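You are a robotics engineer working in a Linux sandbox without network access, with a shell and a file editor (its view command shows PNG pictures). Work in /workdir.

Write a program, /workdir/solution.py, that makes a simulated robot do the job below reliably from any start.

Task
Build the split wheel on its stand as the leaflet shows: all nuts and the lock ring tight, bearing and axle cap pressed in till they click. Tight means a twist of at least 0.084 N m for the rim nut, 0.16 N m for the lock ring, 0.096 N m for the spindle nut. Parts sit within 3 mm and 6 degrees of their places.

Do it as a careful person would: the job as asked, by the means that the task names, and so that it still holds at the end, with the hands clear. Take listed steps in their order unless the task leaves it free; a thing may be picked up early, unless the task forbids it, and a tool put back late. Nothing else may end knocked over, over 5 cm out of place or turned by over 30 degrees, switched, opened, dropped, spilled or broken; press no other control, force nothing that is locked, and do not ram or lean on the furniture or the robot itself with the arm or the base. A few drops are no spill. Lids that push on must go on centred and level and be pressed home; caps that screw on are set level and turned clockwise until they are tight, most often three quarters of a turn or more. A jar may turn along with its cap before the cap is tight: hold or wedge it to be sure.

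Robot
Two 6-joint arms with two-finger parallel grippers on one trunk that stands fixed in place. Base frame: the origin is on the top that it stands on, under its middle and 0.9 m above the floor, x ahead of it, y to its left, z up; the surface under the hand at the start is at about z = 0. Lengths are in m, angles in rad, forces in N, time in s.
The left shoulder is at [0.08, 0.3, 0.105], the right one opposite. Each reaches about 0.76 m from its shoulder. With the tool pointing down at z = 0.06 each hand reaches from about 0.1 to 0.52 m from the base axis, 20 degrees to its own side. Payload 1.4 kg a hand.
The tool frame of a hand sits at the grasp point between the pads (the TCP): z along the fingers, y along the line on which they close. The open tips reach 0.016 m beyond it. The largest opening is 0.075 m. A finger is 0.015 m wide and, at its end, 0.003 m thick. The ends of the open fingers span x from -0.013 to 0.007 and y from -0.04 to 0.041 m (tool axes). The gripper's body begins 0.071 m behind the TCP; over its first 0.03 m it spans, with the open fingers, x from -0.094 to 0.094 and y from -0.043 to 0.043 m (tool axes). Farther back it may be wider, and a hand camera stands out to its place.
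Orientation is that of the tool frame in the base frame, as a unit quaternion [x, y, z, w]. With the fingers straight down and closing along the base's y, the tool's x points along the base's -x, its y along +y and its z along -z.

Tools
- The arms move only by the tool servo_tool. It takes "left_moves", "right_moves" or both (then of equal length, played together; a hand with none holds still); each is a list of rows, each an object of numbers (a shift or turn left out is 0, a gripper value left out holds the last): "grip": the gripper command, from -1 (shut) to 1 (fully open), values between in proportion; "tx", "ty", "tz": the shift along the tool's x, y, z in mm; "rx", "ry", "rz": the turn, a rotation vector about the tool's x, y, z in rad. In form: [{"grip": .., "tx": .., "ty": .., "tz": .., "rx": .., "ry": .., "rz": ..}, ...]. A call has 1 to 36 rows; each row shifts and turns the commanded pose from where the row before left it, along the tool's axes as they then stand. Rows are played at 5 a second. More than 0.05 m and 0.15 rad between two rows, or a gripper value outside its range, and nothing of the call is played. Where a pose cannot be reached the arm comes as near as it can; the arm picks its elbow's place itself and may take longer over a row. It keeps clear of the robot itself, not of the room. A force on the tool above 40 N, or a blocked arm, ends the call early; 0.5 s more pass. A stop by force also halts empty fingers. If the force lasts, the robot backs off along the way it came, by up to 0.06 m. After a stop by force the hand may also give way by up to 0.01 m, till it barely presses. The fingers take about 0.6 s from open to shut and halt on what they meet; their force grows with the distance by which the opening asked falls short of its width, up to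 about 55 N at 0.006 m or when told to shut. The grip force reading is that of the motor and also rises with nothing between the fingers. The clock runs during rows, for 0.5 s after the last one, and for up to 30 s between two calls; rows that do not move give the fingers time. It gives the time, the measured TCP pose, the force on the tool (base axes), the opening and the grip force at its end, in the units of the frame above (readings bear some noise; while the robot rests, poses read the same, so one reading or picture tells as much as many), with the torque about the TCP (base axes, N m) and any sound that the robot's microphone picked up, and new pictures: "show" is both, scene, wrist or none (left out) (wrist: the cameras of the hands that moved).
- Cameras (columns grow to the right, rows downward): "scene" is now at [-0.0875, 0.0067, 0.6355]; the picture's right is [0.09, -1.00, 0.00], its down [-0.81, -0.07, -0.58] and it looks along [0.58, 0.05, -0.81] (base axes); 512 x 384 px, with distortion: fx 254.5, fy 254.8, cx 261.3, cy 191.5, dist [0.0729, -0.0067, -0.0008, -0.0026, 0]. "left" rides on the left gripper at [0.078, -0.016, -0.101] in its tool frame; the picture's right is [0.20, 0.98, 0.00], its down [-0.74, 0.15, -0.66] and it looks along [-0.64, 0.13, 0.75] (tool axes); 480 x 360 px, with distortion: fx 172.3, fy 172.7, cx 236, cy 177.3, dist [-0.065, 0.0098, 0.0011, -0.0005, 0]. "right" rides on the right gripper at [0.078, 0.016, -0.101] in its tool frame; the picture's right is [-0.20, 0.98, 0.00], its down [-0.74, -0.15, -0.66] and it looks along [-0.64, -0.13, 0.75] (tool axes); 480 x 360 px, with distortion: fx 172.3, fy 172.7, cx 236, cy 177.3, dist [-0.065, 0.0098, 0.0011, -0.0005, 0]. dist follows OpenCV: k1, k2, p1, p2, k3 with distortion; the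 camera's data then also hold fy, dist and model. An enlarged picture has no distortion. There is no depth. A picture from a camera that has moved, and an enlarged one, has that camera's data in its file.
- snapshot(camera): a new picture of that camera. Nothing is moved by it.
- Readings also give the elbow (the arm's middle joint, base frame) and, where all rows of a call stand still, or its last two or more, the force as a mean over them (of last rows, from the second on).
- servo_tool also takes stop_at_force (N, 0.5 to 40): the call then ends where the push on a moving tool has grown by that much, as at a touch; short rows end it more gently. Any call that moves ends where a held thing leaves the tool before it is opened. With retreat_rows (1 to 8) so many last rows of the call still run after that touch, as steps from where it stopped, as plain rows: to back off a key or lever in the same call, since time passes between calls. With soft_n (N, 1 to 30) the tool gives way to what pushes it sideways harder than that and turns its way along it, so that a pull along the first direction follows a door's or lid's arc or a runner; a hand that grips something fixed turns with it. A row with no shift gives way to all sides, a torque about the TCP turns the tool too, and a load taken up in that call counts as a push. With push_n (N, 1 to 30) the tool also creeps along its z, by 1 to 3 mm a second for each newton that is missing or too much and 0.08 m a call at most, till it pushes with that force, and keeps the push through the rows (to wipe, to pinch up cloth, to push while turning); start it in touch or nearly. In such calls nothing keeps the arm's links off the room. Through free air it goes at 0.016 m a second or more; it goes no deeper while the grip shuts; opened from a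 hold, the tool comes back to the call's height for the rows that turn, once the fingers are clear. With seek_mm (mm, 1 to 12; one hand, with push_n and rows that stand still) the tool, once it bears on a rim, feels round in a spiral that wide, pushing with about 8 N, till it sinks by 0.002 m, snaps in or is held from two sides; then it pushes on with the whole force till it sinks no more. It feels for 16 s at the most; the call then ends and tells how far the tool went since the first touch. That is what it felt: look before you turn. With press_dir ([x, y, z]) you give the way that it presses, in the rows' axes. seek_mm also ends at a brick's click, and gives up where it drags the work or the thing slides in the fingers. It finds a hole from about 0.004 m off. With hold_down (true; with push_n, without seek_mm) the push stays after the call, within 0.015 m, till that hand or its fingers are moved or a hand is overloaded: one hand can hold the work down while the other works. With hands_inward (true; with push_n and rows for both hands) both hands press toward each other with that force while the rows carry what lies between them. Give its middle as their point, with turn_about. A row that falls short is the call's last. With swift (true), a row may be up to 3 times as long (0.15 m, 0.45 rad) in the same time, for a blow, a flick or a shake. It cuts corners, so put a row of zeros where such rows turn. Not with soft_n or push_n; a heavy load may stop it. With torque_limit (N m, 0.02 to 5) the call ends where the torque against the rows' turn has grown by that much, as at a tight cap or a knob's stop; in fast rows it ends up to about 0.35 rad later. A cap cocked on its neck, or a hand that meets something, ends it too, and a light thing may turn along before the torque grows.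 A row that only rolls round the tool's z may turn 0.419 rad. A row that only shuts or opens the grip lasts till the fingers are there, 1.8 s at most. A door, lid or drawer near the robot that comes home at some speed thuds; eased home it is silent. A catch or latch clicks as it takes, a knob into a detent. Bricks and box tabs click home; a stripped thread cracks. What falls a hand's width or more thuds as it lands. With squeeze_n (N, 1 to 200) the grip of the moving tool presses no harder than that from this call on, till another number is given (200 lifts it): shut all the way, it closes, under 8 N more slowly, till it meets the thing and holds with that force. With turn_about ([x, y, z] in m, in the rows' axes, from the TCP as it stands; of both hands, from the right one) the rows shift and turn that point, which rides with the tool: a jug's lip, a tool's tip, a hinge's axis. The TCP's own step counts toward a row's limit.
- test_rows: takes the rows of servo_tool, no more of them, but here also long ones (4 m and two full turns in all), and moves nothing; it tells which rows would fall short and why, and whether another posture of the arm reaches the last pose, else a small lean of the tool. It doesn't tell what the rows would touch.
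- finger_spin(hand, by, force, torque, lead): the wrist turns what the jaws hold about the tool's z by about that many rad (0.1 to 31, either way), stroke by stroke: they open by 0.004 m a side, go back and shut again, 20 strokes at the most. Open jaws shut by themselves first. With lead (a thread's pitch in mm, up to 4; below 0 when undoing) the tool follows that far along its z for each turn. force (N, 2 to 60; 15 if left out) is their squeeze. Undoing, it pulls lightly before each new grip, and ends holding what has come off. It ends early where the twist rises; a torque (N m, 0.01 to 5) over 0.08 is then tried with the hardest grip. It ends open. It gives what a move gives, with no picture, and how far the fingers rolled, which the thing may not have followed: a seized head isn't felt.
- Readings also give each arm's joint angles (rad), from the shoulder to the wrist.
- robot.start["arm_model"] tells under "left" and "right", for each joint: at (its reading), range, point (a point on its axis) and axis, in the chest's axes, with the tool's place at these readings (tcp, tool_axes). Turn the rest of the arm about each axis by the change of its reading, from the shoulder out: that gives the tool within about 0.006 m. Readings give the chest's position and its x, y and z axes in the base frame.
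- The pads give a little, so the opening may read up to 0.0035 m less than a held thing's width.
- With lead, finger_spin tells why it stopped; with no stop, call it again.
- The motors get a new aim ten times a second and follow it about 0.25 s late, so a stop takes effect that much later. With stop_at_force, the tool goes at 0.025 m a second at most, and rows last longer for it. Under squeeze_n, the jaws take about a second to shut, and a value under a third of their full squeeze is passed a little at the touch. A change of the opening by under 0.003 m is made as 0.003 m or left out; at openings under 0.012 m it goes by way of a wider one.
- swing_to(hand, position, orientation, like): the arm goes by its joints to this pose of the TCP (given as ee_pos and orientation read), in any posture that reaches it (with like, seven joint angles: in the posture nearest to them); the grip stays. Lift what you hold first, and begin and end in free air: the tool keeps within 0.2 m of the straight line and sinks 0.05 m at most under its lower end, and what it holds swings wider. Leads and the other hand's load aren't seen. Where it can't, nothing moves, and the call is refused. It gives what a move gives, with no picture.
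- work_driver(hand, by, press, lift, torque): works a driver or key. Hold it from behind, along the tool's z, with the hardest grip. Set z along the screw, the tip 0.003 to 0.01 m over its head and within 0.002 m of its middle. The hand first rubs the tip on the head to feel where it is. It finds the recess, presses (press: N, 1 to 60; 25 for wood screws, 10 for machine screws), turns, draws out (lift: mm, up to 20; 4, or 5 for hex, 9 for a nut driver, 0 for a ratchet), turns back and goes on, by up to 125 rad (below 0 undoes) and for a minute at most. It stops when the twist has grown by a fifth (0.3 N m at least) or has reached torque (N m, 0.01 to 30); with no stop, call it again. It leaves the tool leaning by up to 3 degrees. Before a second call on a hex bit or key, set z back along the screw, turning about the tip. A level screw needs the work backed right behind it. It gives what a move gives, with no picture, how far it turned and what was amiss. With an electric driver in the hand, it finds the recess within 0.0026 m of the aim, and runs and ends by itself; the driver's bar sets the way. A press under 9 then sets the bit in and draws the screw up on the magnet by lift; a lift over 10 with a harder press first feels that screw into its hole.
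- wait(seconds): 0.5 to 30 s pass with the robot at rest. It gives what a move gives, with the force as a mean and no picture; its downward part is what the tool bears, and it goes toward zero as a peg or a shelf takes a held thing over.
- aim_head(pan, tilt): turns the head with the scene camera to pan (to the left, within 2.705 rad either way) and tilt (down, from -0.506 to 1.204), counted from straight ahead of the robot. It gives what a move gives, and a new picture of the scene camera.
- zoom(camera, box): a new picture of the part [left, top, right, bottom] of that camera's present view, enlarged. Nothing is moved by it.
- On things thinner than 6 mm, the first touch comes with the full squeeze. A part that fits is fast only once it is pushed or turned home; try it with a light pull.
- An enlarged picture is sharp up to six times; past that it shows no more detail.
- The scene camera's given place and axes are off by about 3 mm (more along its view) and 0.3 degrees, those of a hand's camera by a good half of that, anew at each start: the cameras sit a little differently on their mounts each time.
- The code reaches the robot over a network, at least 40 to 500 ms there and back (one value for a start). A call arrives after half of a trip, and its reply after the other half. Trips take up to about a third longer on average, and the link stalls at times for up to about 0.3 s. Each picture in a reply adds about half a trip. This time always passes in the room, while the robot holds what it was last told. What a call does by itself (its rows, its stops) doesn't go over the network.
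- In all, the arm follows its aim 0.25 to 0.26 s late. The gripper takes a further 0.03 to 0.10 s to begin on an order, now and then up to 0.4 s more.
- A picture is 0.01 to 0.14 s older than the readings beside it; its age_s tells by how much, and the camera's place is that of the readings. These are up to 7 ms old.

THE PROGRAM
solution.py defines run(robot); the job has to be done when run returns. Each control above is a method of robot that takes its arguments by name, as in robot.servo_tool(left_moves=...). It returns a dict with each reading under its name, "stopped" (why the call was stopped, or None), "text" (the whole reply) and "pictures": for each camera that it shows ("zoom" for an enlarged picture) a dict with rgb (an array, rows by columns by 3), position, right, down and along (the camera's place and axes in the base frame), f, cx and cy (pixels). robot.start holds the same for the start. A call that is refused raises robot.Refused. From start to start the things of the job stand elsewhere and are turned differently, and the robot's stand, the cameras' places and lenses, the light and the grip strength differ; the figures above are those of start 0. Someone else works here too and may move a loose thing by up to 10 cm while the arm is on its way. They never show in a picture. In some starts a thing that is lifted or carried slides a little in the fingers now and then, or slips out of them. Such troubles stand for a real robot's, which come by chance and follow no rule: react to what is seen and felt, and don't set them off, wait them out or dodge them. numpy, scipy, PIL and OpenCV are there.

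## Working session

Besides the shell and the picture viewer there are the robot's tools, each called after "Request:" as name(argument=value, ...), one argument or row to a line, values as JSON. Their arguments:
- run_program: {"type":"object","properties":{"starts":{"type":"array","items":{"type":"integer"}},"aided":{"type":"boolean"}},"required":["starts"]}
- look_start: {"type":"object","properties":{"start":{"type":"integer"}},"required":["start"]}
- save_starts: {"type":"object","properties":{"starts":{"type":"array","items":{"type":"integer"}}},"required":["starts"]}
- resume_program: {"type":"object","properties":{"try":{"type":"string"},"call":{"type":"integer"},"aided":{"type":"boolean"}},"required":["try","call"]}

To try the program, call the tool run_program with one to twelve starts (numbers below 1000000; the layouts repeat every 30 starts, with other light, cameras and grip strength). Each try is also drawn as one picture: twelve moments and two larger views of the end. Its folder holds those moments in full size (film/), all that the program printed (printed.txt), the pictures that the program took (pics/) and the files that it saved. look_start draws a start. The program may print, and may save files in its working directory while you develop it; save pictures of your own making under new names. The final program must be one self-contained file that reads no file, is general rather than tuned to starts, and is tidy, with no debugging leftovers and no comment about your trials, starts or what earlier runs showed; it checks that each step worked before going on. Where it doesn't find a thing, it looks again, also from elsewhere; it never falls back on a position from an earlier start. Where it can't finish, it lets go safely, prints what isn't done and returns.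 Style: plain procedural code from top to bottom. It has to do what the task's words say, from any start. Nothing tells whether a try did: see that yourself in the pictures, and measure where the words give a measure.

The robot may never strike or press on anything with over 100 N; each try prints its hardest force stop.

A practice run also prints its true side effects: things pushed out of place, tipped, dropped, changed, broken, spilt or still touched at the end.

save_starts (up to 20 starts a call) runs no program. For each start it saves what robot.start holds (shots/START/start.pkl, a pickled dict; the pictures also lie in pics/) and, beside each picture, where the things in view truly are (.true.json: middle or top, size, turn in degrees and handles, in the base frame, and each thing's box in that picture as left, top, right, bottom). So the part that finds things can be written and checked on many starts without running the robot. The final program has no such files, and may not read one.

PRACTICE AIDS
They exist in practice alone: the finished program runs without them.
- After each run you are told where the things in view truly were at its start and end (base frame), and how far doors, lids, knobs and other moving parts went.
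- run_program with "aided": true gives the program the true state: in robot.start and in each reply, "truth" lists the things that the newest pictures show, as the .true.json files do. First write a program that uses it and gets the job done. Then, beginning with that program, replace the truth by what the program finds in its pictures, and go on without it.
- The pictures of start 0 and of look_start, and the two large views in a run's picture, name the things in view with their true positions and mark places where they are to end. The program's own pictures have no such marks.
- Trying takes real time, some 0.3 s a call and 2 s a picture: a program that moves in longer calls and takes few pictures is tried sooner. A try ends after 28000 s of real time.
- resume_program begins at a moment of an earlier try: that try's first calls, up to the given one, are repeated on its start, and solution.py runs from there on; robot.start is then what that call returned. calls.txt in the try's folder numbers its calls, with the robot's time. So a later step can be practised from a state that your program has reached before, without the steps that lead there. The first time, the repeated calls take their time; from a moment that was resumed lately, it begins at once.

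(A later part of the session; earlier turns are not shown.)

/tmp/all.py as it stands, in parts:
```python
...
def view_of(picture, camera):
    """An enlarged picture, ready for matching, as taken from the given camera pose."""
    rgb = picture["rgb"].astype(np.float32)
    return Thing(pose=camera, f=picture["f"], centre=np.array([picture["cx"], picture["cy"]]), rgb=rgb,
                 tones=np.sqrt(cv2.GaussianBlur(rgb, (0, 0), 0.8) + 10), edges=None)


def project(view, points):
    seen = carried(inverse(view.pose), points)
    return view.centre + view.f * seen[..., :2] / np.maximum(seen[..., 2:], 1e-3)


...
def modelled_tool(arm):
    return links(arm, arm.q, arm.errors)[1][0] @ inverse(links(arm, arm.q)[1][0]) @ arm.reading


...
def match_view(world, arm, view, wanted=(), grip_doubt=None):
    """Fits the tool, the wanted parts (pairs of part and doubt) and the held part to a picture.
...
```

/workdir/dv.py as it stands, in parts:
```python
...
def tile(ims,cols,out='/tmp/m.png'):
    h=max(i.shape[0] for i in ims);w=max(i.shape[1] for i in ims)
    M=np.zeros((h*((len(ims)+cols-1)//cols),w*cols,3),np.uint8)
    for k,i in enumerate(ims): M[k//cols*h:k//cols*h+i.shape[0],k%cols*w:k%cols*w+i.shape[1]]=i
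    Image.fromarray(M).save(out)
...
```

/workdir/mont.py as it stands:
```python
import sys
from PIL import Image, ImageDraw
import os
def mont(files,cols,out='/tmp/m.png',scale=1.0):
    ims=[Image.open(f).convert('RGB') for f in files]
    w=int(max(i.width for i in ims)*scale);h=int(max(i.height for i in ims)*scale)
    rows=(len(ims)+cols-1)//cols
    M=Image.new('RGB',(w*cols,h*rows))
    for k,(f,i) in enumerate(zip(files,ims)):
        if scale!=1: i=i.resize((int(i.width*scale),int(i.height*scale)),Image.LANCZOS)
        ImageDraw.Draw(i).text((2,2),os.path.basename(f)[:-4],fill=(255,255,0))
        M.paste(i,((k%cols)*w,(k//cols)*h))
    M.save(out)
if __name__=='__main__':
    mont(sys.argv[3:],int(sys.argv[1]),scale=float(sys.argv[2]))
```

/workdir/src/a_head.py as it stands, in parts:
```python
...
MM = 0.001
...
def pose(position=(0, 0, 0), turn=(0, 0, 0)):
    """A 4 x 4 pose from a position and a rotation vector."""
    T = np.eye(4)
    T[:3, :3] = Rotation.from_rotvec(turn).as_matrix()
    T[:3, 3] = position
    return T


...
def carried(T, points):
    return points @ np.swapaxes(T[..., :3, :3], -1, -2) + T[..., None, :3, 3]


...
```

```bash
cd /workdir && cut -c1-420 runs/009_start3/log.txt | tail -n +12 | sed -e 's/  */ /g' | awk 'NR<42 || !/> servo/' | cut -c1-330; grep mount runs/009_*/log.txt
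```

```text
 8 16.9 look f=451 m=0.90 n=913 dtool [-0.5 3.15 0.53 0.45 -0.11 -0.03] sd [0.22 0.18 0.2 ] 0.2s
 9 20.9 > servo_tool l 12 F [-0.1 0.7 0.2] Tq [ 0.01 -0.01 -0.02] w 0.0 gf 44.7 z 66.3 q5,7 [ 1.06 -0. ] left joints allow a turn about the tool's z of: [2.094, -2.094]
 9 20.9 travel left [324. 294. 65.] miss [-1.13 1.59 -2.18 0.05 0.28 0.59] 0.4s
 10 20.9 look f=293 m=0.40 n=538 dtool [ 1.68 -1.15 -0.66 0.04 0.07 -0.19] sd [0.25 0.3 0.21] 0.2s
 11 22.9 > servo_tool l 4 F [ 0.8 0.7 10.6] Tq [-0.02 -0.16 0.03] w 0.0 gf 44.6 z 40.3 q5,7 [0.96 0.01] left joints allow a turn about the tool's z of: [2.094, -2.094]
 11 22.9 move [ -1.13 1.59 -38.18 0.05 0.28 0.59] miss [ -0.61 0.25 -12.23 -0.06 0.28 -0.33] lag [ -0.56 0.23 -12.31] 
 12 22.9 look f=262 m=0.37 n=519 dtool [ 1.29 -1.61 0.07 0.27 -0.04 -0.03] sd [0.21 0.26 0.19] 0.2s
 13 24.4 > servo_tool l 2 F [-1.6 0. 18.1] Tq [-0.1 -0.41 0. ] w 0.0 gf 45.0 z 38.6 q5,7 [0.95 0. ] left joints allow a turn about the tool's z of: [2.094, -2.094]
 13 24.4 move [ -0.61 0.25 -13.23 -0.06 0.28 -0.33] miss [ -0. -0.56 -11.51 -0.06 0.51 -0.33] lag [ -0.51 -0.34 -23.91] 
 14 25.3 > servo_tool l 1 F [-1.1 -0.1 20.6] Tq [-0.09 -0.36 0. ] w 0.0 gf 45.2 z 38.4 q5,7 [0.95 0. ] left joints allow a turn about the tool's z of: [2.094, -2.094]
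 14 25.3 move [ -0. -0.56 -12.51 -0.06 0.51 -0.33] miss [ 0.1 -0.26 -12.29 -0.06 0.63 -0.21] lag [ -0.41 -0.04 -24.72] 
 15 26.2 > servo_tool l 1 F [-0.4 0.4 19.6] Tq [-0.08 -0.35 -0.03] w 0.0 gf 44.7 z 38.4 q5,7 [0.95 0. ] left joints allow a turn about the tool's z of: [2.094, -2.094]
 15 26.2 move [ 0.1 -0.26 -13.29 -0.06 0.63 -0.21] miss [ 0.1 -0.36 -13.3 -0.06 0.63 -0.21] lag [ -0.4 -0.14 -25.72] 
 16 27.0 > servo_tool l 1 F [-1.2 -0.2 18.2] Tq [-0.07 -0.34 0. ] w 0.0 gf 44.7 z 38.3 q5,7 [0.95 0. ] left joints allow a turn about the tool's z of: [2.094, -2.094]
 16 27.0 move [ 0.1 -0.36 -14.3 -0.06 0.63 -0.21] miss [ 0.11 -0.84 -14.2 0.06 0.51 -0.33] lag [ -0.4 -0.64 -26.62] 
 17 27.9 > servo_tool l 1 F [-3.2 0.4 18.6] Tq [-0.09 -0.44 0.03] w 0.0 gf 44.6 z 37.9 q5,7 [0.94 0. ] left joints allow a turn about the tool's z of: [2.094, -2.094]
 17 27.9 move [ 0.11 -0.84 -15.2 0.06 0.51 -0.33] miss [ 0.22 -0.37 -14.8 -0.05 0.63 0.01] lag [ -0.29 -0.14 -27.23] 
 18 28.8 > servo_tool l 1 F [-2.4 0.4 21.1] Tq [-0.08 -0.47 -0.01] w 0.0 gf 44.7 z 37.8 q5,7 [ 0.94 -0. ] left joints allow a turn about the tool's z of: [2.094, -2.094]
 18 28.8 move [ 0.22 -0.37 -15.8 -0.05 0.63 0.01] miss [ 0.21 -0.84 -15.69 -0.05 0.62 -0.1 ] lag [ -0.29 -0.64 -28.13] 
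 19 29.7 > servo_tool l 1 F [-1.8 0.6 22.7] Tq [-0.12 -0.46 0.02] w 0.0 gf 44.5 z 37.7 q5,7 [ 0.94 -0. ] left joints allow a turn about the tool's z of: [2.094, -2.094]
 19 29.7 move [ 0.21 -0.84 -16.69 -0.05 0.62 -0.1 ] miss [ 0.21 -0.84 -16.58 -0.05 0.74 -0.1 ] lag [ -0.28 -0.64 -29.04] 
 20 30.6 > servo_tool l 1 F [-2.4 0.7 23.2] Tq [-0.09 -0.44 -0.01] w 0.0 gf 44.6 z 37.6 q5,7 [ 0.94 -0. ] left joints allow a turn about the tool's z of: [2.094, -2.094]
 20 30.6 move [ 0.21 -0.84 -17.58 -0.05 0.74 -0.1 ] miss [ 0.21 -0.74 -17.48 -0.05 0.74 -0.1 ] lag [ -0.28 -0.55 -29.94] 
 21 31.4 > servo_tool l 1 F [-2.6 2. 22.8] Tq [-0.1 -0.48 0. ] w 0.0 gf 44.6 z 37.5 q5,7 [ 0.94 -0. ] left joints allow a turn about the tool's z of: [2.094, -2.094]
 21 31.4 move [ 0.21 -0.74 -18.48 -0.05 0.74 -0.1 ] miss [ 0.21 -0.36 -18.38 -0.05 0.74 0.01] lag [ -0.27 -0.15 -30.84] 
 22 32.3 > servo_tool l 1 F [-1.5 0.6 22.4] Tq [-0.06 -0.42 0.01] w 0.0 gf 45.1 z 37.5 q5,7 [ 0.94 -0. ] left joints allow a turn about the tool's z of: [2.094, -2.094]
 22 32.3 move [ 0.21 -0.36 -19.38 -0.05 0.74 0.01] miss [ 0.21 -0.36 -19.38 -0.05 0.74 0.01] lag [ -0.27 -0.15 -31.85] 
 23 33.2 > servo_tool l 1 F [-1.7 0.4 22.5] Tq [-0.1 -0.45 -0.03] w 0.0 gf 44.9 z 37.7 q5,7 [ 0.94 -0. ] left joints allow a turn about the tool's z of: [2.094, -2.094]
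 23 33.2 move [ 0.21 -0.36 -16.38 -0.05 0.74 0.01] miss [ 0.5 -0.15 -16.58 -0.05 0.74 0.01] lag [ 0.02 0.06 -29.04] 
 24 34.1 > servo_tool l 1 F [-3.4 0.2 18.8] Tq [-0.14 -0.39 0. ] w 0.0 gf 45.1 z 37.8 q5,7 [ 0.94 -0. ] left joints allow a turn about the tool's z of: [2.094, -2.094]
 24 34.1 move [ 0.5 -0.15 -13.58 -0.05 0.74 0.01] miss [ 0.5 -0.55 -13.7 -0.05 0.62 0.01] lag [ 0. -0.34 -26.12] 
 25 34.9 > servo_tool l 1 F [-2.2 0.8 16.8] Tq [-0.05 -0.36 0.04] w 0.0 gf 44.2 z 38.0 q5,7 [ 0.94 -0. ] left joints allow a turn about the tool's z of: [2.094, -2.094]
 25 34.9 move [ 0.5 -0.55 -10.7 -0.05 0.62 0.01] miss [ 0.5 -0.26 -10.89 -0.05 0.62 0.01] lag [ -0.01 -0.04 -23.31] 
 26 35.8 > servo_tool l 1 F [-2.7 -0.8 14.2] Tq [-0.05 -0.31 -0.01] w 0.0 gf 44.5 z 38.2 q5,7 [ 0.94 -0. ] left joints allow a turn about the tool's z of: [2.094, -2.094]
 26 35.8 move [ 0.5 -0.26 -7.89 -0.05 0.62 0.01] miss [ 0.51 -0.54 -8.09 -0.05 0.62 0.01] lag [ -0.03 -0.34 -20.5 ] 
 27 36.7 > servo_tool l 1 F [-2.5 1.1 14.9] Tq [-0.05 -0.36 -0.03] w 0.0 gf 44.7 z 38.1 q5,7 [ 0.94 -0. ] left joints allow a turn about the tool's z of: [2.094, -2.094]
 27 36.7 move [ 1.01 -0.54 -8.09 -0.05 0.62 0.01] miss [ 1.02 -0.45 -7.99 -0.05 0.62 0.01] lag [ 0.47 -0.24 -20.4 ] 
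 28 37.6 > servo_tool l 1 F [-1.5 0. 16.6] Tq [-0.07 -0.39 0.01] w 0.0 gf 44.2 z 38.3 q5,7 [ 0.95 -0. ] left joints allow a turn about the tool's z of: [2.094, -2.094]
 28 37.6 move [ 1.52 -0.45 -7.99 -0.05 0.62 0.01] miss [ 1.3 -0.55 -8.24 -0.06 0.28 -0.1 ] lag [ 0.77 -0.34 -20.61] 
 29 38.5 > servo_tool l 1 F [-2.3 0.2 15. ] Tq [-0.04 -0.37 0.05] w 0.0 gf 44.8 z 38.3 q5,7 [ 0.96 -0. ] left joints allow a turn about the tool's z of: [2.094, -2.094]
 29 38.5 move [ 1.8 -0.55 -8.24 -0.06 0.28 -0.1 ] miss [ 1.8 -0.65 -8.27 -0.06 0.05 0.02] lag [ 1.27 -0.44 -20.61] 
 30 39.4 move [ 2.3 -0.65 -8.27 -0.06 0.05 0.02] miss [ 2.3 -0.65 -8.27 -0.06 0.05 0.02] lag [ 1.77 -0.44 -20.61] 
 31 40.2 move [ 3.3 -0.65 -8.27 -0.06 0.05 0.02] miss [ 3.29 -0.56 -8.39 -0.06 -0.29 -0.1 ] lag [ 2.77 -0.34 -20.71] 
 32 41.1 move [ 2.29 -0.56 -8.39 -0.06 -0.29 -0.1 ] miss [ 2.29 -0.66 -8.4 -0.06 -0.29 -0.1 ] lag [ 1.77 -0.44 -20.71] 
 33 41.9 move [ 1.79 -0.66 -8.4 -0.06 -0.29 -0.1 ] miss [ 1.79 -0.66 -8.4 -0.06 -0.29 -0.1 ] lag [ 1.27 -0.44 -20.71] 
 34 42.8 move [ 1.29 -0.66 -8.4 -0.06 -0.29 -0.1 ] miss [ 1.28 -0.55 -8.39 -0.06 -0.06 0.02] lag [ 0.77 -0.34 -20.71] 
 35 43.7 move [ 0.78 -0.55 -8.39 -0.06 -0.06 0.02] miss [ 0.88 -0.55 -8.39 -0.06 -0.06 0.02] lag [ 0.37 -0.34 -20.7 ] 
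 36 44.6 move [ 0.38 -0.55 -8.39 -0.06 -0.06 0.02] miss [ 0.51 -1.04 -8.05 -0.17 0.16 -0.1 ] lag [ -0.03 -0.84 -20.4 ] 
 37 45.5 move [ 0.51 -0.54 -8.05 -0.17 0.16 -0.1 ] miss [ 0.52 -0.93 -7.85 -0.16 0.16 -0.1 ] lag [ -0.03 -0.72 -20.2 ] 
 38 46.3 move [ 0.52 -0.43 -7.85 -0.16 0.16 -0.1 ] miss [ 0.5 -0.24 -7.84 -0.17 0.16 -0.1 ] lag [ -0.02 -0.01 -20.2 ] 
 39 47.2 move [ 0.5 0.26 -7.84 -0.17 0.16 -0.1 ] miss [ 0.5 -0.04 -7.76 -0.17 0.16 -0.1 ] lag [ -0.02 0.2 -20.1 ] 
 40 48.1 move [ 0.5 0.46 -7.76 -0.17 0.16 -0.1 ] miss [ 0.5 0.46 -7.76 -0.17 0.16 -0.1 ] lag [ -0.02 0.72 -20.11] 
 41 49.0 move [ 0.5 1.46 -7.76 -0.17 0.16 -0.1 ] miss [ 0.81 0.6 -7.37 -0.04 0.16 -0.1 ] lag [ 0.29 0.85 -19.71] 
 42 49.9 move [ 0.81 -0.4 -7.37 -0.04 0.16 -0.1 ] miss [ 0.91 -0.09 -7.37 -0.04 0.16 -0.1 ] lag [ 0.38 0.12 -19.71] 
 43 50.8 move [ 0.91 -0.59 -7.37 -0.04 0.16 -0.1 ] miss [ 0.81 -0.01 -7.26 -0.05 0.16 0.13] lag [ 0.28 0.2 -19.6 ] 
 44 51.7 move [ 0.81 -0.51 -7.26 -0.05 0.16 0.13] miss [ 0.82 -0.12 -7.25 -0.05 0.16 0.13] lag [ 0.28 0.09 -19.6 ] 
 45 52.5 move [ 0.82 -0.62 -7.25 -0.05 0.16 0.13] miss [ 0.82 -0.62 -7.25 -0.05 0.16 0.13] lag [ 0.27 -0.42 -19.6 ] 
 46 53.4 move [ 0.82 -1.12 -7.25 -0.05 0.16 0.13] miss [ 0.82 -0.92 -7.25 -0.05 0.16 0.13] lag [ 0.27 -0.74 -19.6 ] 
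 47 54.9 move [ 0.82 -0.92 26.75 -0.05 0.16 0.13] miss [ 0.52 -0.52 14.29 -0.06 -0.52 0.02] lag [-0.1 -0.31 2.09] 
 47 54.9 CHECKPOINT lock ring
 47 54.9 PLAN lock ring left 1.2846796044939834 0.0
 48 62.7 travel left [244. -80. 49.5] miss [-3.7 -1.89 13.92 -0.04 -0.88 -0.18] 0.6s
 49 62.7 look f=658 m=0.71 n=497 dtool [ 0.28 -1.47 -0.88 0.18 -0.14 -0.05] sd [0.44 0.2 0.33] | lock ring m=0.70 n=423 d [0.05 0.15 0.06 0. 0. 0. ] 0.3s
 50 64.1 move [-3.93 -0.28 -1.14 -0.22 -0.73 -0.13] miss [ 0.65 0.77 2.68 -0.45 -0.18 0.04] lag [0.68 0.78 2.74] 
 51 64.1 look f=732 m=0.67 n=500 dtool [ 0.06 1.29 -0.6 0.17 0.15 0.03] sd [0.37 0.2 0.31] | lock ring m=0.67 n=451 d [-0.13 -0.07 0.09 0. 0. 0. ] 0.3s
 52 65.5 move [ 0.46 -0.59 -2.62 -0.62 -0.33 0.01] miss [ 0.73 0.94 0.7 -0.02 0.25 -0.04] lag [1.43 1.73 3.41] 
 53 65.5 look f=724 m=0.69 n=496 dtool [ 0.43 0.27 -0.06 -0.02 -0. -0.02] sd [0.37 0.19 0.29] | lock ring m=0.70 n=454 d [-0.08 0.03 0.09 0. 0. 0. ] 0.2s
 54 66.9 move [ 0.22 0.7 0.85 0. 0.26 -0.02] miss [-0.17 -0.47 0.21 -0.05 0.15 0.04] lag [1.26 1.25 3.63] 
 56 70.1 move [ 0. 0. 22. 0. 0. 0.] miss [-0.59 0.84 -0.18 0.16 0.03 -0. ] lag [0.84 2.57 3.2 ] 
 57 70.1 look f=814 m=0.82 n=34 dtool [-0.93 -0.62 -0.07 -0.04 0.03 -0.04] sd [0.47 0.38 0.51] | held m=0.73 n=437 d [-0.14 0.16 -0.87 0.06 -0.2 0. ] 0.2s
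 57 70.1 grip [ 0.15 0.16 0.19 0.08 0.05 -0.13] true [(array([244., -81., 37.]), 0, -90.0)] [244.15 -81.18 32.22]
 58 78.2 travel left [314.18 91.86 160.69] miss [ 0.24 0.21 -4.16 0.63 0.36 0.1 ] 0.5s
 59 78.2 look f=813 m=0.81 n=393 dtool [-0.21 1.26 0.46 0.24 0.05 -0.09] sd [0.11 0.1 0.2 ] | held m=0.73 n=435 d [ 0.13 -0.03 -0.11 -0.06 0.06 -0. ] 0.3s
 60 79.7 move [ 0.55 -0.97 -4.73 0.34 0.23 0.19] miss [-0.13 -0.63 0.42 0.05 -0.26 0.19] lag [-0.16 -0.63 0.46] 
 61 79.7 look f=814 m=0.80 n=403 dtool [-0. -0.09 -0.04 0.07 -0.01 0.01] sd [0.1 0.09 0.19] | held m=0.71 n=435 d [ 0.02 -0. -0.06 0.02 -0.03 -0. ] 0.3s
 62 82.2 move [ -0.1 -0.53 -34.9 -0. -0.21 0.18] miss [-0.35 0.16 1.09 -0.58 -0.28 -0.05] lag [-0.5 -0.44 1.6 ] 
 63 82.2 look f=814 m=0.71 n=302 dtool [ 0.53 0.66 -0.12 -0.15 0.07 0.1 ] sd [0.11 0.07 0.13] | held m=0.67 n=403 d [-0.05 0. -0.02 0.08 -0.01 0. ] 0.3s
 64 83.6 move [-0.92 -0.54 1.19 -0.36 -0.32 -0.15] miss [ 0.59 -0.94 0.45 0.06 0.08 -0.04] lag [ 0.07 -1.38 2.04] 
 65 83.6 look f=814 m=0.74 n=310 dtool [ 0.45 0.32 -0.33 0.09 0.04 0.06] sd [0.11 0.07 0.13] | held m=0.64 n=403 d [ 0.01 -0. -0.02 0.04 -0.06 0. ] 0.3s
 66 85.0 move [ 0.16 -1.26 0.76 -0. 0.11 -0.1 ] miss [ 0.24 0.02 -0.12 -0.03 0.23 -0.21] lag [ 0.31 -1.34 1.9 ] 
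 67 85.0 look f=814 m=0.72 n=312 dtool [ 0.14 -0.22 0.38 -0.13 -0.07 -0.1 ] sd [0.12 0.07 0.12] | held m=0.65 n=401 d [ 0.01 -0. -0.02 -0.08 0.03 0. ] 0.3s
 67 85.0 lined [-0.02 -0.28 11.82 -0.04 -0.26 0.11] [(array([314., 92., 111.]), 0, -15.0)]
 67 85.0 CHECKPOINT lock ring lined
 68 86.6 move [ 0.1 0.27 -5.82 0.04 0.26 -0.11] miss [-1.12 0.95 -2.52 0.31 -0.06 -0.12] lag [-0.82 -0.42 -0.64] 
 69 86.6 look f=814 m=0.74 n=321 dtool [-0.77 -0.3 0.01 0.12 -0.02 -0.03] sd [0.11 0.06 0.12] | held m=0.63 n=391 d [-0.13 0.01 0.16 -0.15 -0.09 -0. ] 0.3s
 69 86.6 down 6.0 [ 0.46 -1.27 8.37 -0.02 -0.01 0.09] [(array([315., 91., 108.]), 0, -15.0)]
 69 86.6 CHECKPOINT spin
 70 94.3 > finger_spin l 0 {'by': 1.5, 'lead': 1.0} F [1. 0. 0.2] Tq [-0.01 0.01 0. ] w 70.2 gf 0.1 z 120.3 q5,7 [ 1.33 -0.5 ] fingers rolled: 1.501 | strokes: 2
 70 94.3 spun 749 | right_gripper_force: 0.0 | right_joint angles: [-0.998, -0.215, 0.0, 1.822, 1.386, 1.571, 0.003] | right_elbow: [0.0403, -0.2689, 0.363] | chest position: [-0.0, -0.0, 0.105] | chest axes: [[1.0, 0.0, 0.0], [0.0, 1.0, 0.0], [0.0, 0.0, 1.0]] | head pan, tilt: [0.199, 1.059] | fingers rolled: 1.501 | strokes: 2
 71 94.3 look f=732 m=0.75 n=930 dtool [ 0.07 -0.24 -0.47 -0.19 -0.15 0.02] sd [0.06 0.07 0.11] | lock ring m=0.59 n=354 d [ 0.08 0.07 -3.95 -0.75 -0.37 0. ] 0.3s
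 71 94.3 nut [ 0.3 -0.51 2.65 -0.44 -0.64 -10.79] [(array([314., 92., 103.]), 0, -101.0)]
 72 117.9 > finger_spin l 0 {'by': 3.1, 'lead': 1.0} F [ 0.7 0.1 -0.6] Tq [-0.02 0.03 -0.01] w 74.9 gf 0.1 z 119.2 q5,7 [ 1.28 -1.44] fingers rolled: 3.107 | strokes: 2
 72 117.9 spun .0749 | right_gripper_force: 0.0 | right_joint angles: [-1.0, -0.215, 0.0, 1.822, 1.386, 1.571, 0.002] | right_elbow: [0.0403, -0.2689, 0.363] | chest position: [-0.0, -0.0, 0.105] | chest axes: [[1.0, 0.0, 0.0], [0.0, 1.0, 0.0], [0.0, 0.0, 1.0]] | head pan, tilt: [0.199, 1.059] | fingers rolled: 3.107 | strokes: 
 73 117.9 look f=772 m=0.69 n=1004 dtool [-1.14 -0.35 0.32 0.09 0.08 0.14] sd [0.06 0.08 0.12] | lock ring m=0.57 n=363 d [-0.23 0.42 0.12 0.39 0.39 -0. ] 0.3s
 73 117.9 nut [ 0.07 -0.09 2.77 -0.09 -0.22 -10.8 ] [(array([314., 92., 103.]), 0, 84.0)]
 74 151.3 > finger_spin l 0 {'by': 6.3, 'lead': 1.0} F [ 0.2 -1.1 0.7] Tq [ 0.02 -0.01 -0.03] w 69.9 gf 0.2 z 116.9 q5,7 [ 1.26 -1.46] fingers rolled: 6.301 | strokes: 3
 74 151.3 spun .0749 | right_gripper_force: 0.0 | right_joint angles: [-1.0, -0.216, 0.0, 1.822, 1.386, 1.571, 0.002] | right_elbow: [0.0403, -0.2689, 0.363] | chest position: [-0.0, -0.0, 0.105] | chest axes: [[1.0, 0.0, 0.0], [0.0, 1.0, 0.0], [0.0, 0.0, 1.0]] | head pan, tilt: [0.199, 1.059] | fingers rolled: 6.301 | strokes: 
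 75 151.3 look f=775 m=0.68 n=942 dtool [ 0.55 -0.32 -0.09 -0.04 0.03 -0.06] sd [0.06 0.08 0.13] | lock ring m=0.58 n=365 d [-0.02 0.1 -0.83 0.82 -0. 0. ] 0.4s
 75 151.3 nut [ 0.05 0.01 1.94 0.72 -0.14 -10.79] [(array([314., 92., 102.]), 0, 85.0)]
 75 151.3 CHECKPOINT end
runs/009_start0/log.txt:   2    4.6 mount right True [ 2.77  0.2  -0.54]
runs/009_start0/log.txt:   4    8.7 mount left True [ 1.65 -0.89  3.57]
runs/009_start1/log.txt:   2    4.7 mount right True [-0.09 -0.7   0.74]
runs/009_start1/log.txt:   4    8.9 mount left True [ 0.28 -1.22 -0.41]
runs/009_start2/log.txt:   2    4.9 mount right True [ 2.84  0.6  -0.09]
runs/009_start2/log.txt:   4    9.3 mount left True [ 0.73 -0.51  2.87]
runs/009_start3/log.txt:   2    4.7 mount right True [ 1.28 -0.01 -0.18]
runs/009_start3/log.txt:   4    9.0 mount left True [ 3.32 -0.09 -0.94]
```

```bash
cd /workdir && ls runs/009_start1/film; python3 mont.py 4 0.8 runs/009_start1/v002[0-9].jpg runs/009_start1/v003[1].jpg runs/009_start3/v006[9].jpg runs/009_start3/v007[15].jpg runs/009_start2/v004[047].jpg runs/009_start2/v005[39].jpg
```

```text
00_0s.png
01_9s.png
02_17s.png
03_17s.png
04_22s.png
05_27s.png
06_33s.png
07_42s.png
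08_48s.png
09_48s.png
10_110s.png
11_115s.png
```

View /tmp/m.png

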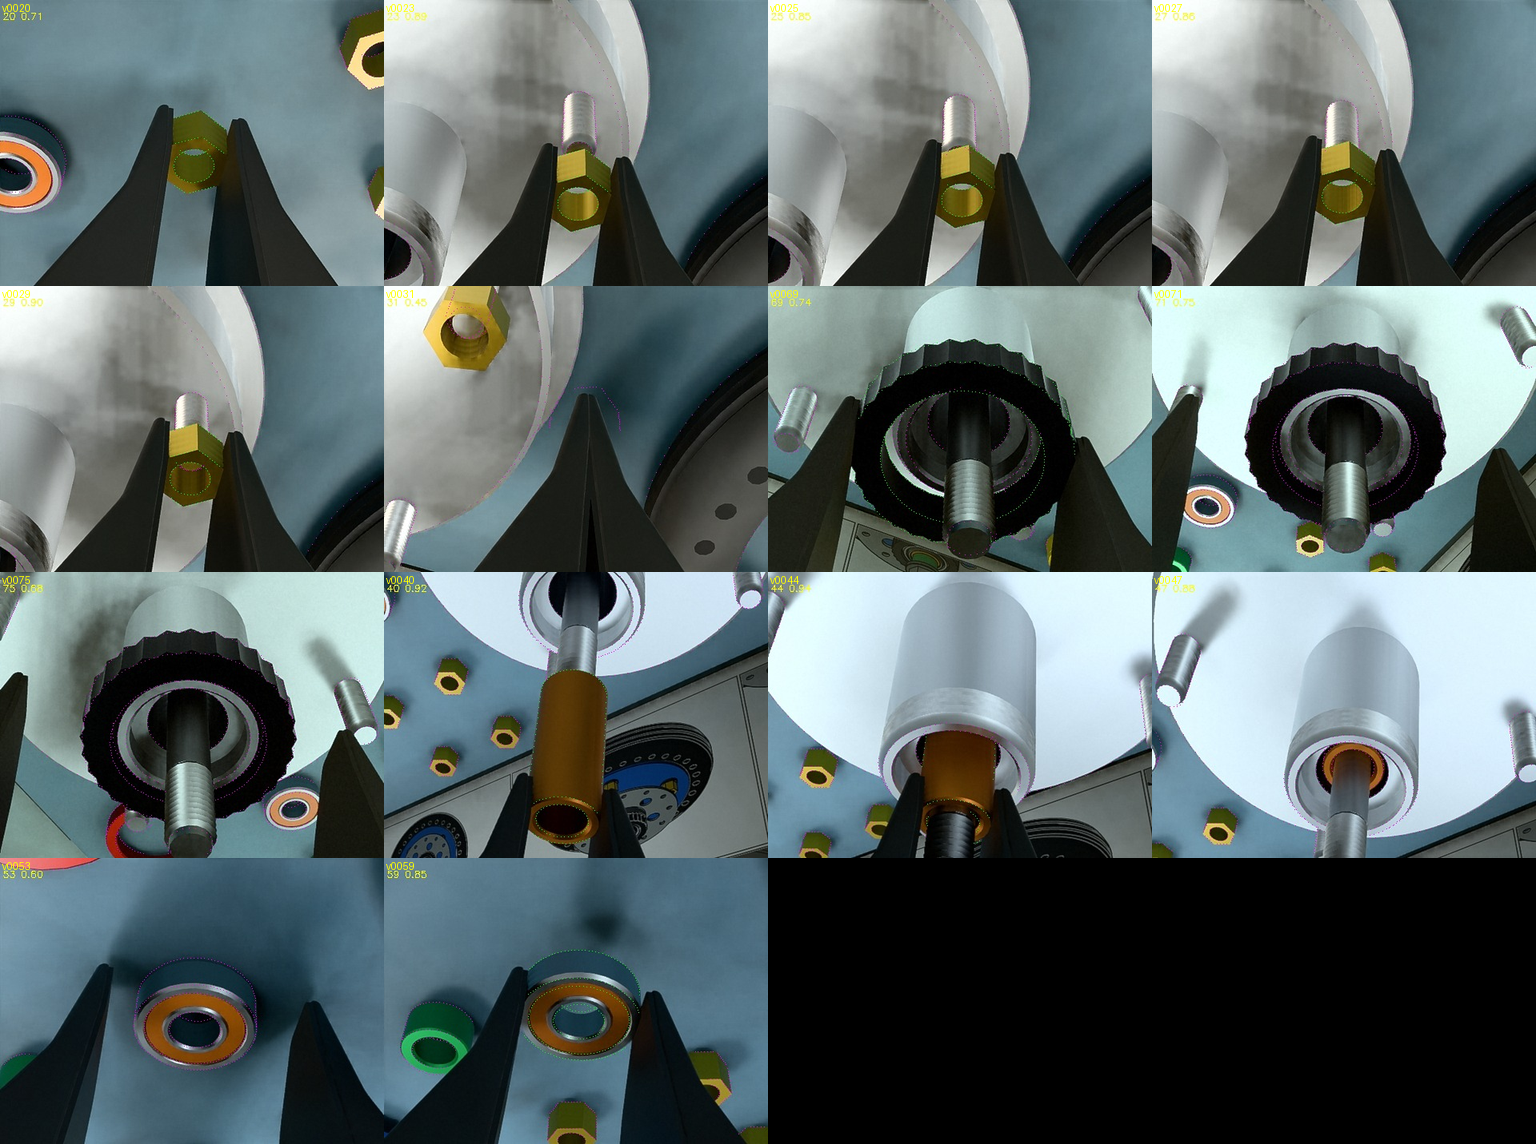

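View /workdir/runs/009_start1/film.png

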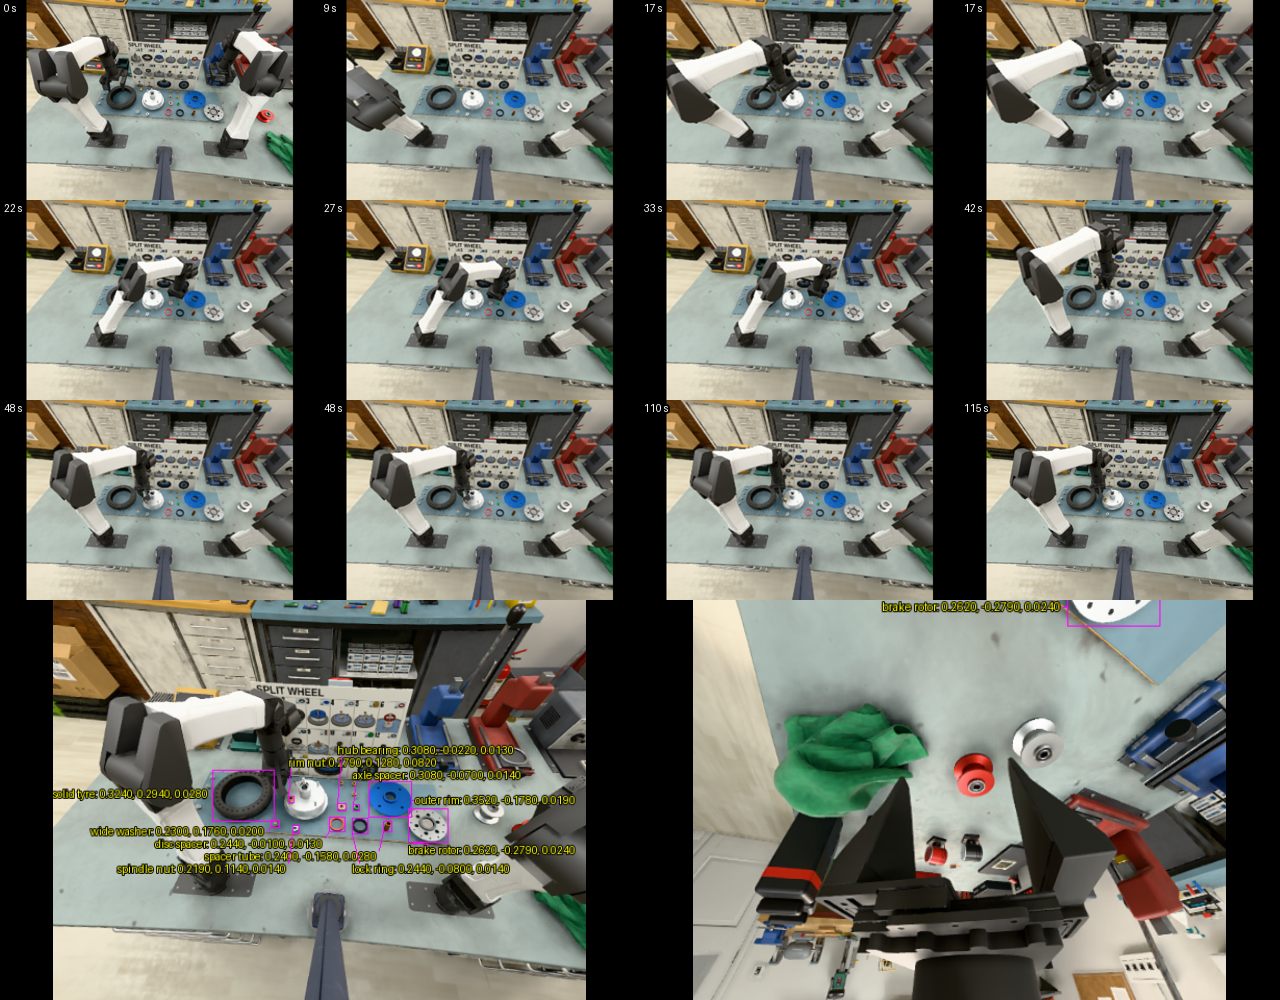

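```bash
cd /workdir && cat >> dv.py <<'EOF'
def load_view(f):
    b,name,pic,wanted,gd=pickle.load(open(f,'rb'))
    world=pickle.loads(b);arm=[a for a in world.arms if a.name==name][0]
    view=view_of(pic,modelled_tool(arm)@arm.mount)
    return world,arm,view,[(world.parts[i],d) for i,d in wanted],gd
def unroll(view,T,z,rmax,res=0.05):
    """picture resampled on the plane at height z of pose T, polar: rows radius"""
    r=np.arange(0,rmax,res)*MM;a=np.radians(np.arange(0,360,0.5))
    P=np.stack([r[:,None]*np.cos(a),r[:,None]*np.sin(a),np.full((len(r),len(a)),z*MM)],-1)
    uv=project(view,carried(T,P.reshape(-1,3))).reshape(len(r),len(a),2).astype(np.float32)
    return cv2.remap(view.rgb,uv[...,0],uv[...,1],cv2.INTER_CUBIC)
def topview(view,T,z,rmax,n=600):
    g=np.linspace(-rmax,rmax,n)*MM
    P=np.stack([*np.meshgrid(g,-g),np.full((n,n),z*MM)],-1)
    uv=project(view,carried(T,P.reshape(-1,3))).reshape(n,n,2).astype(np.float32)
    im=cv2.remap(view.rgb,uv[...,0],uv[...,1],cv2.INTER_CUBIC).clip(0,255)
    return (255*(im/255)**0.6).astype(np.uint8)
EOF
cat > /tmp/t5.py <<'EOF'
exec(open('/workdir/dv.py').read())
ims=[]
for f,z,rm,rs in [('009_start2/v0049',8,15,(5,7,11,13)),('009_start2/v0059',8,15,(5,7,11,13)),('009_start3/v0049',9,26,(17,23,24)),('009_start3/v0057',0,26,(17,23,24)),('009_start3/v0075',9,26,(17,23,24)),('009_start2/v0010',38,10,(5.5,8))]:
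    world,arm,view,wanted,gd=load_view(f'/workdir/runs/{f}.pkl')
    fit=match_view(world,arm,view,wanted,gd)
    T=fit.tool.pose@fit.grip.pose if fit.grip else fit.of[id(wanted[0][0])].pose
    im=topview(view,T,z,rm)
    for r in rs:
        for a in np.radians(np.arange(0,360,4)): im[int(299.5-r/rm*299.5*np.sin(a)+.5),int(299.5+r/rm*299.5*np.cos(a)+.5)]=(255,0,255)
    ims.append(im)
tile(ims,3)
EOF
python3 /tmp/t5.py
```

```text
(no output)
```

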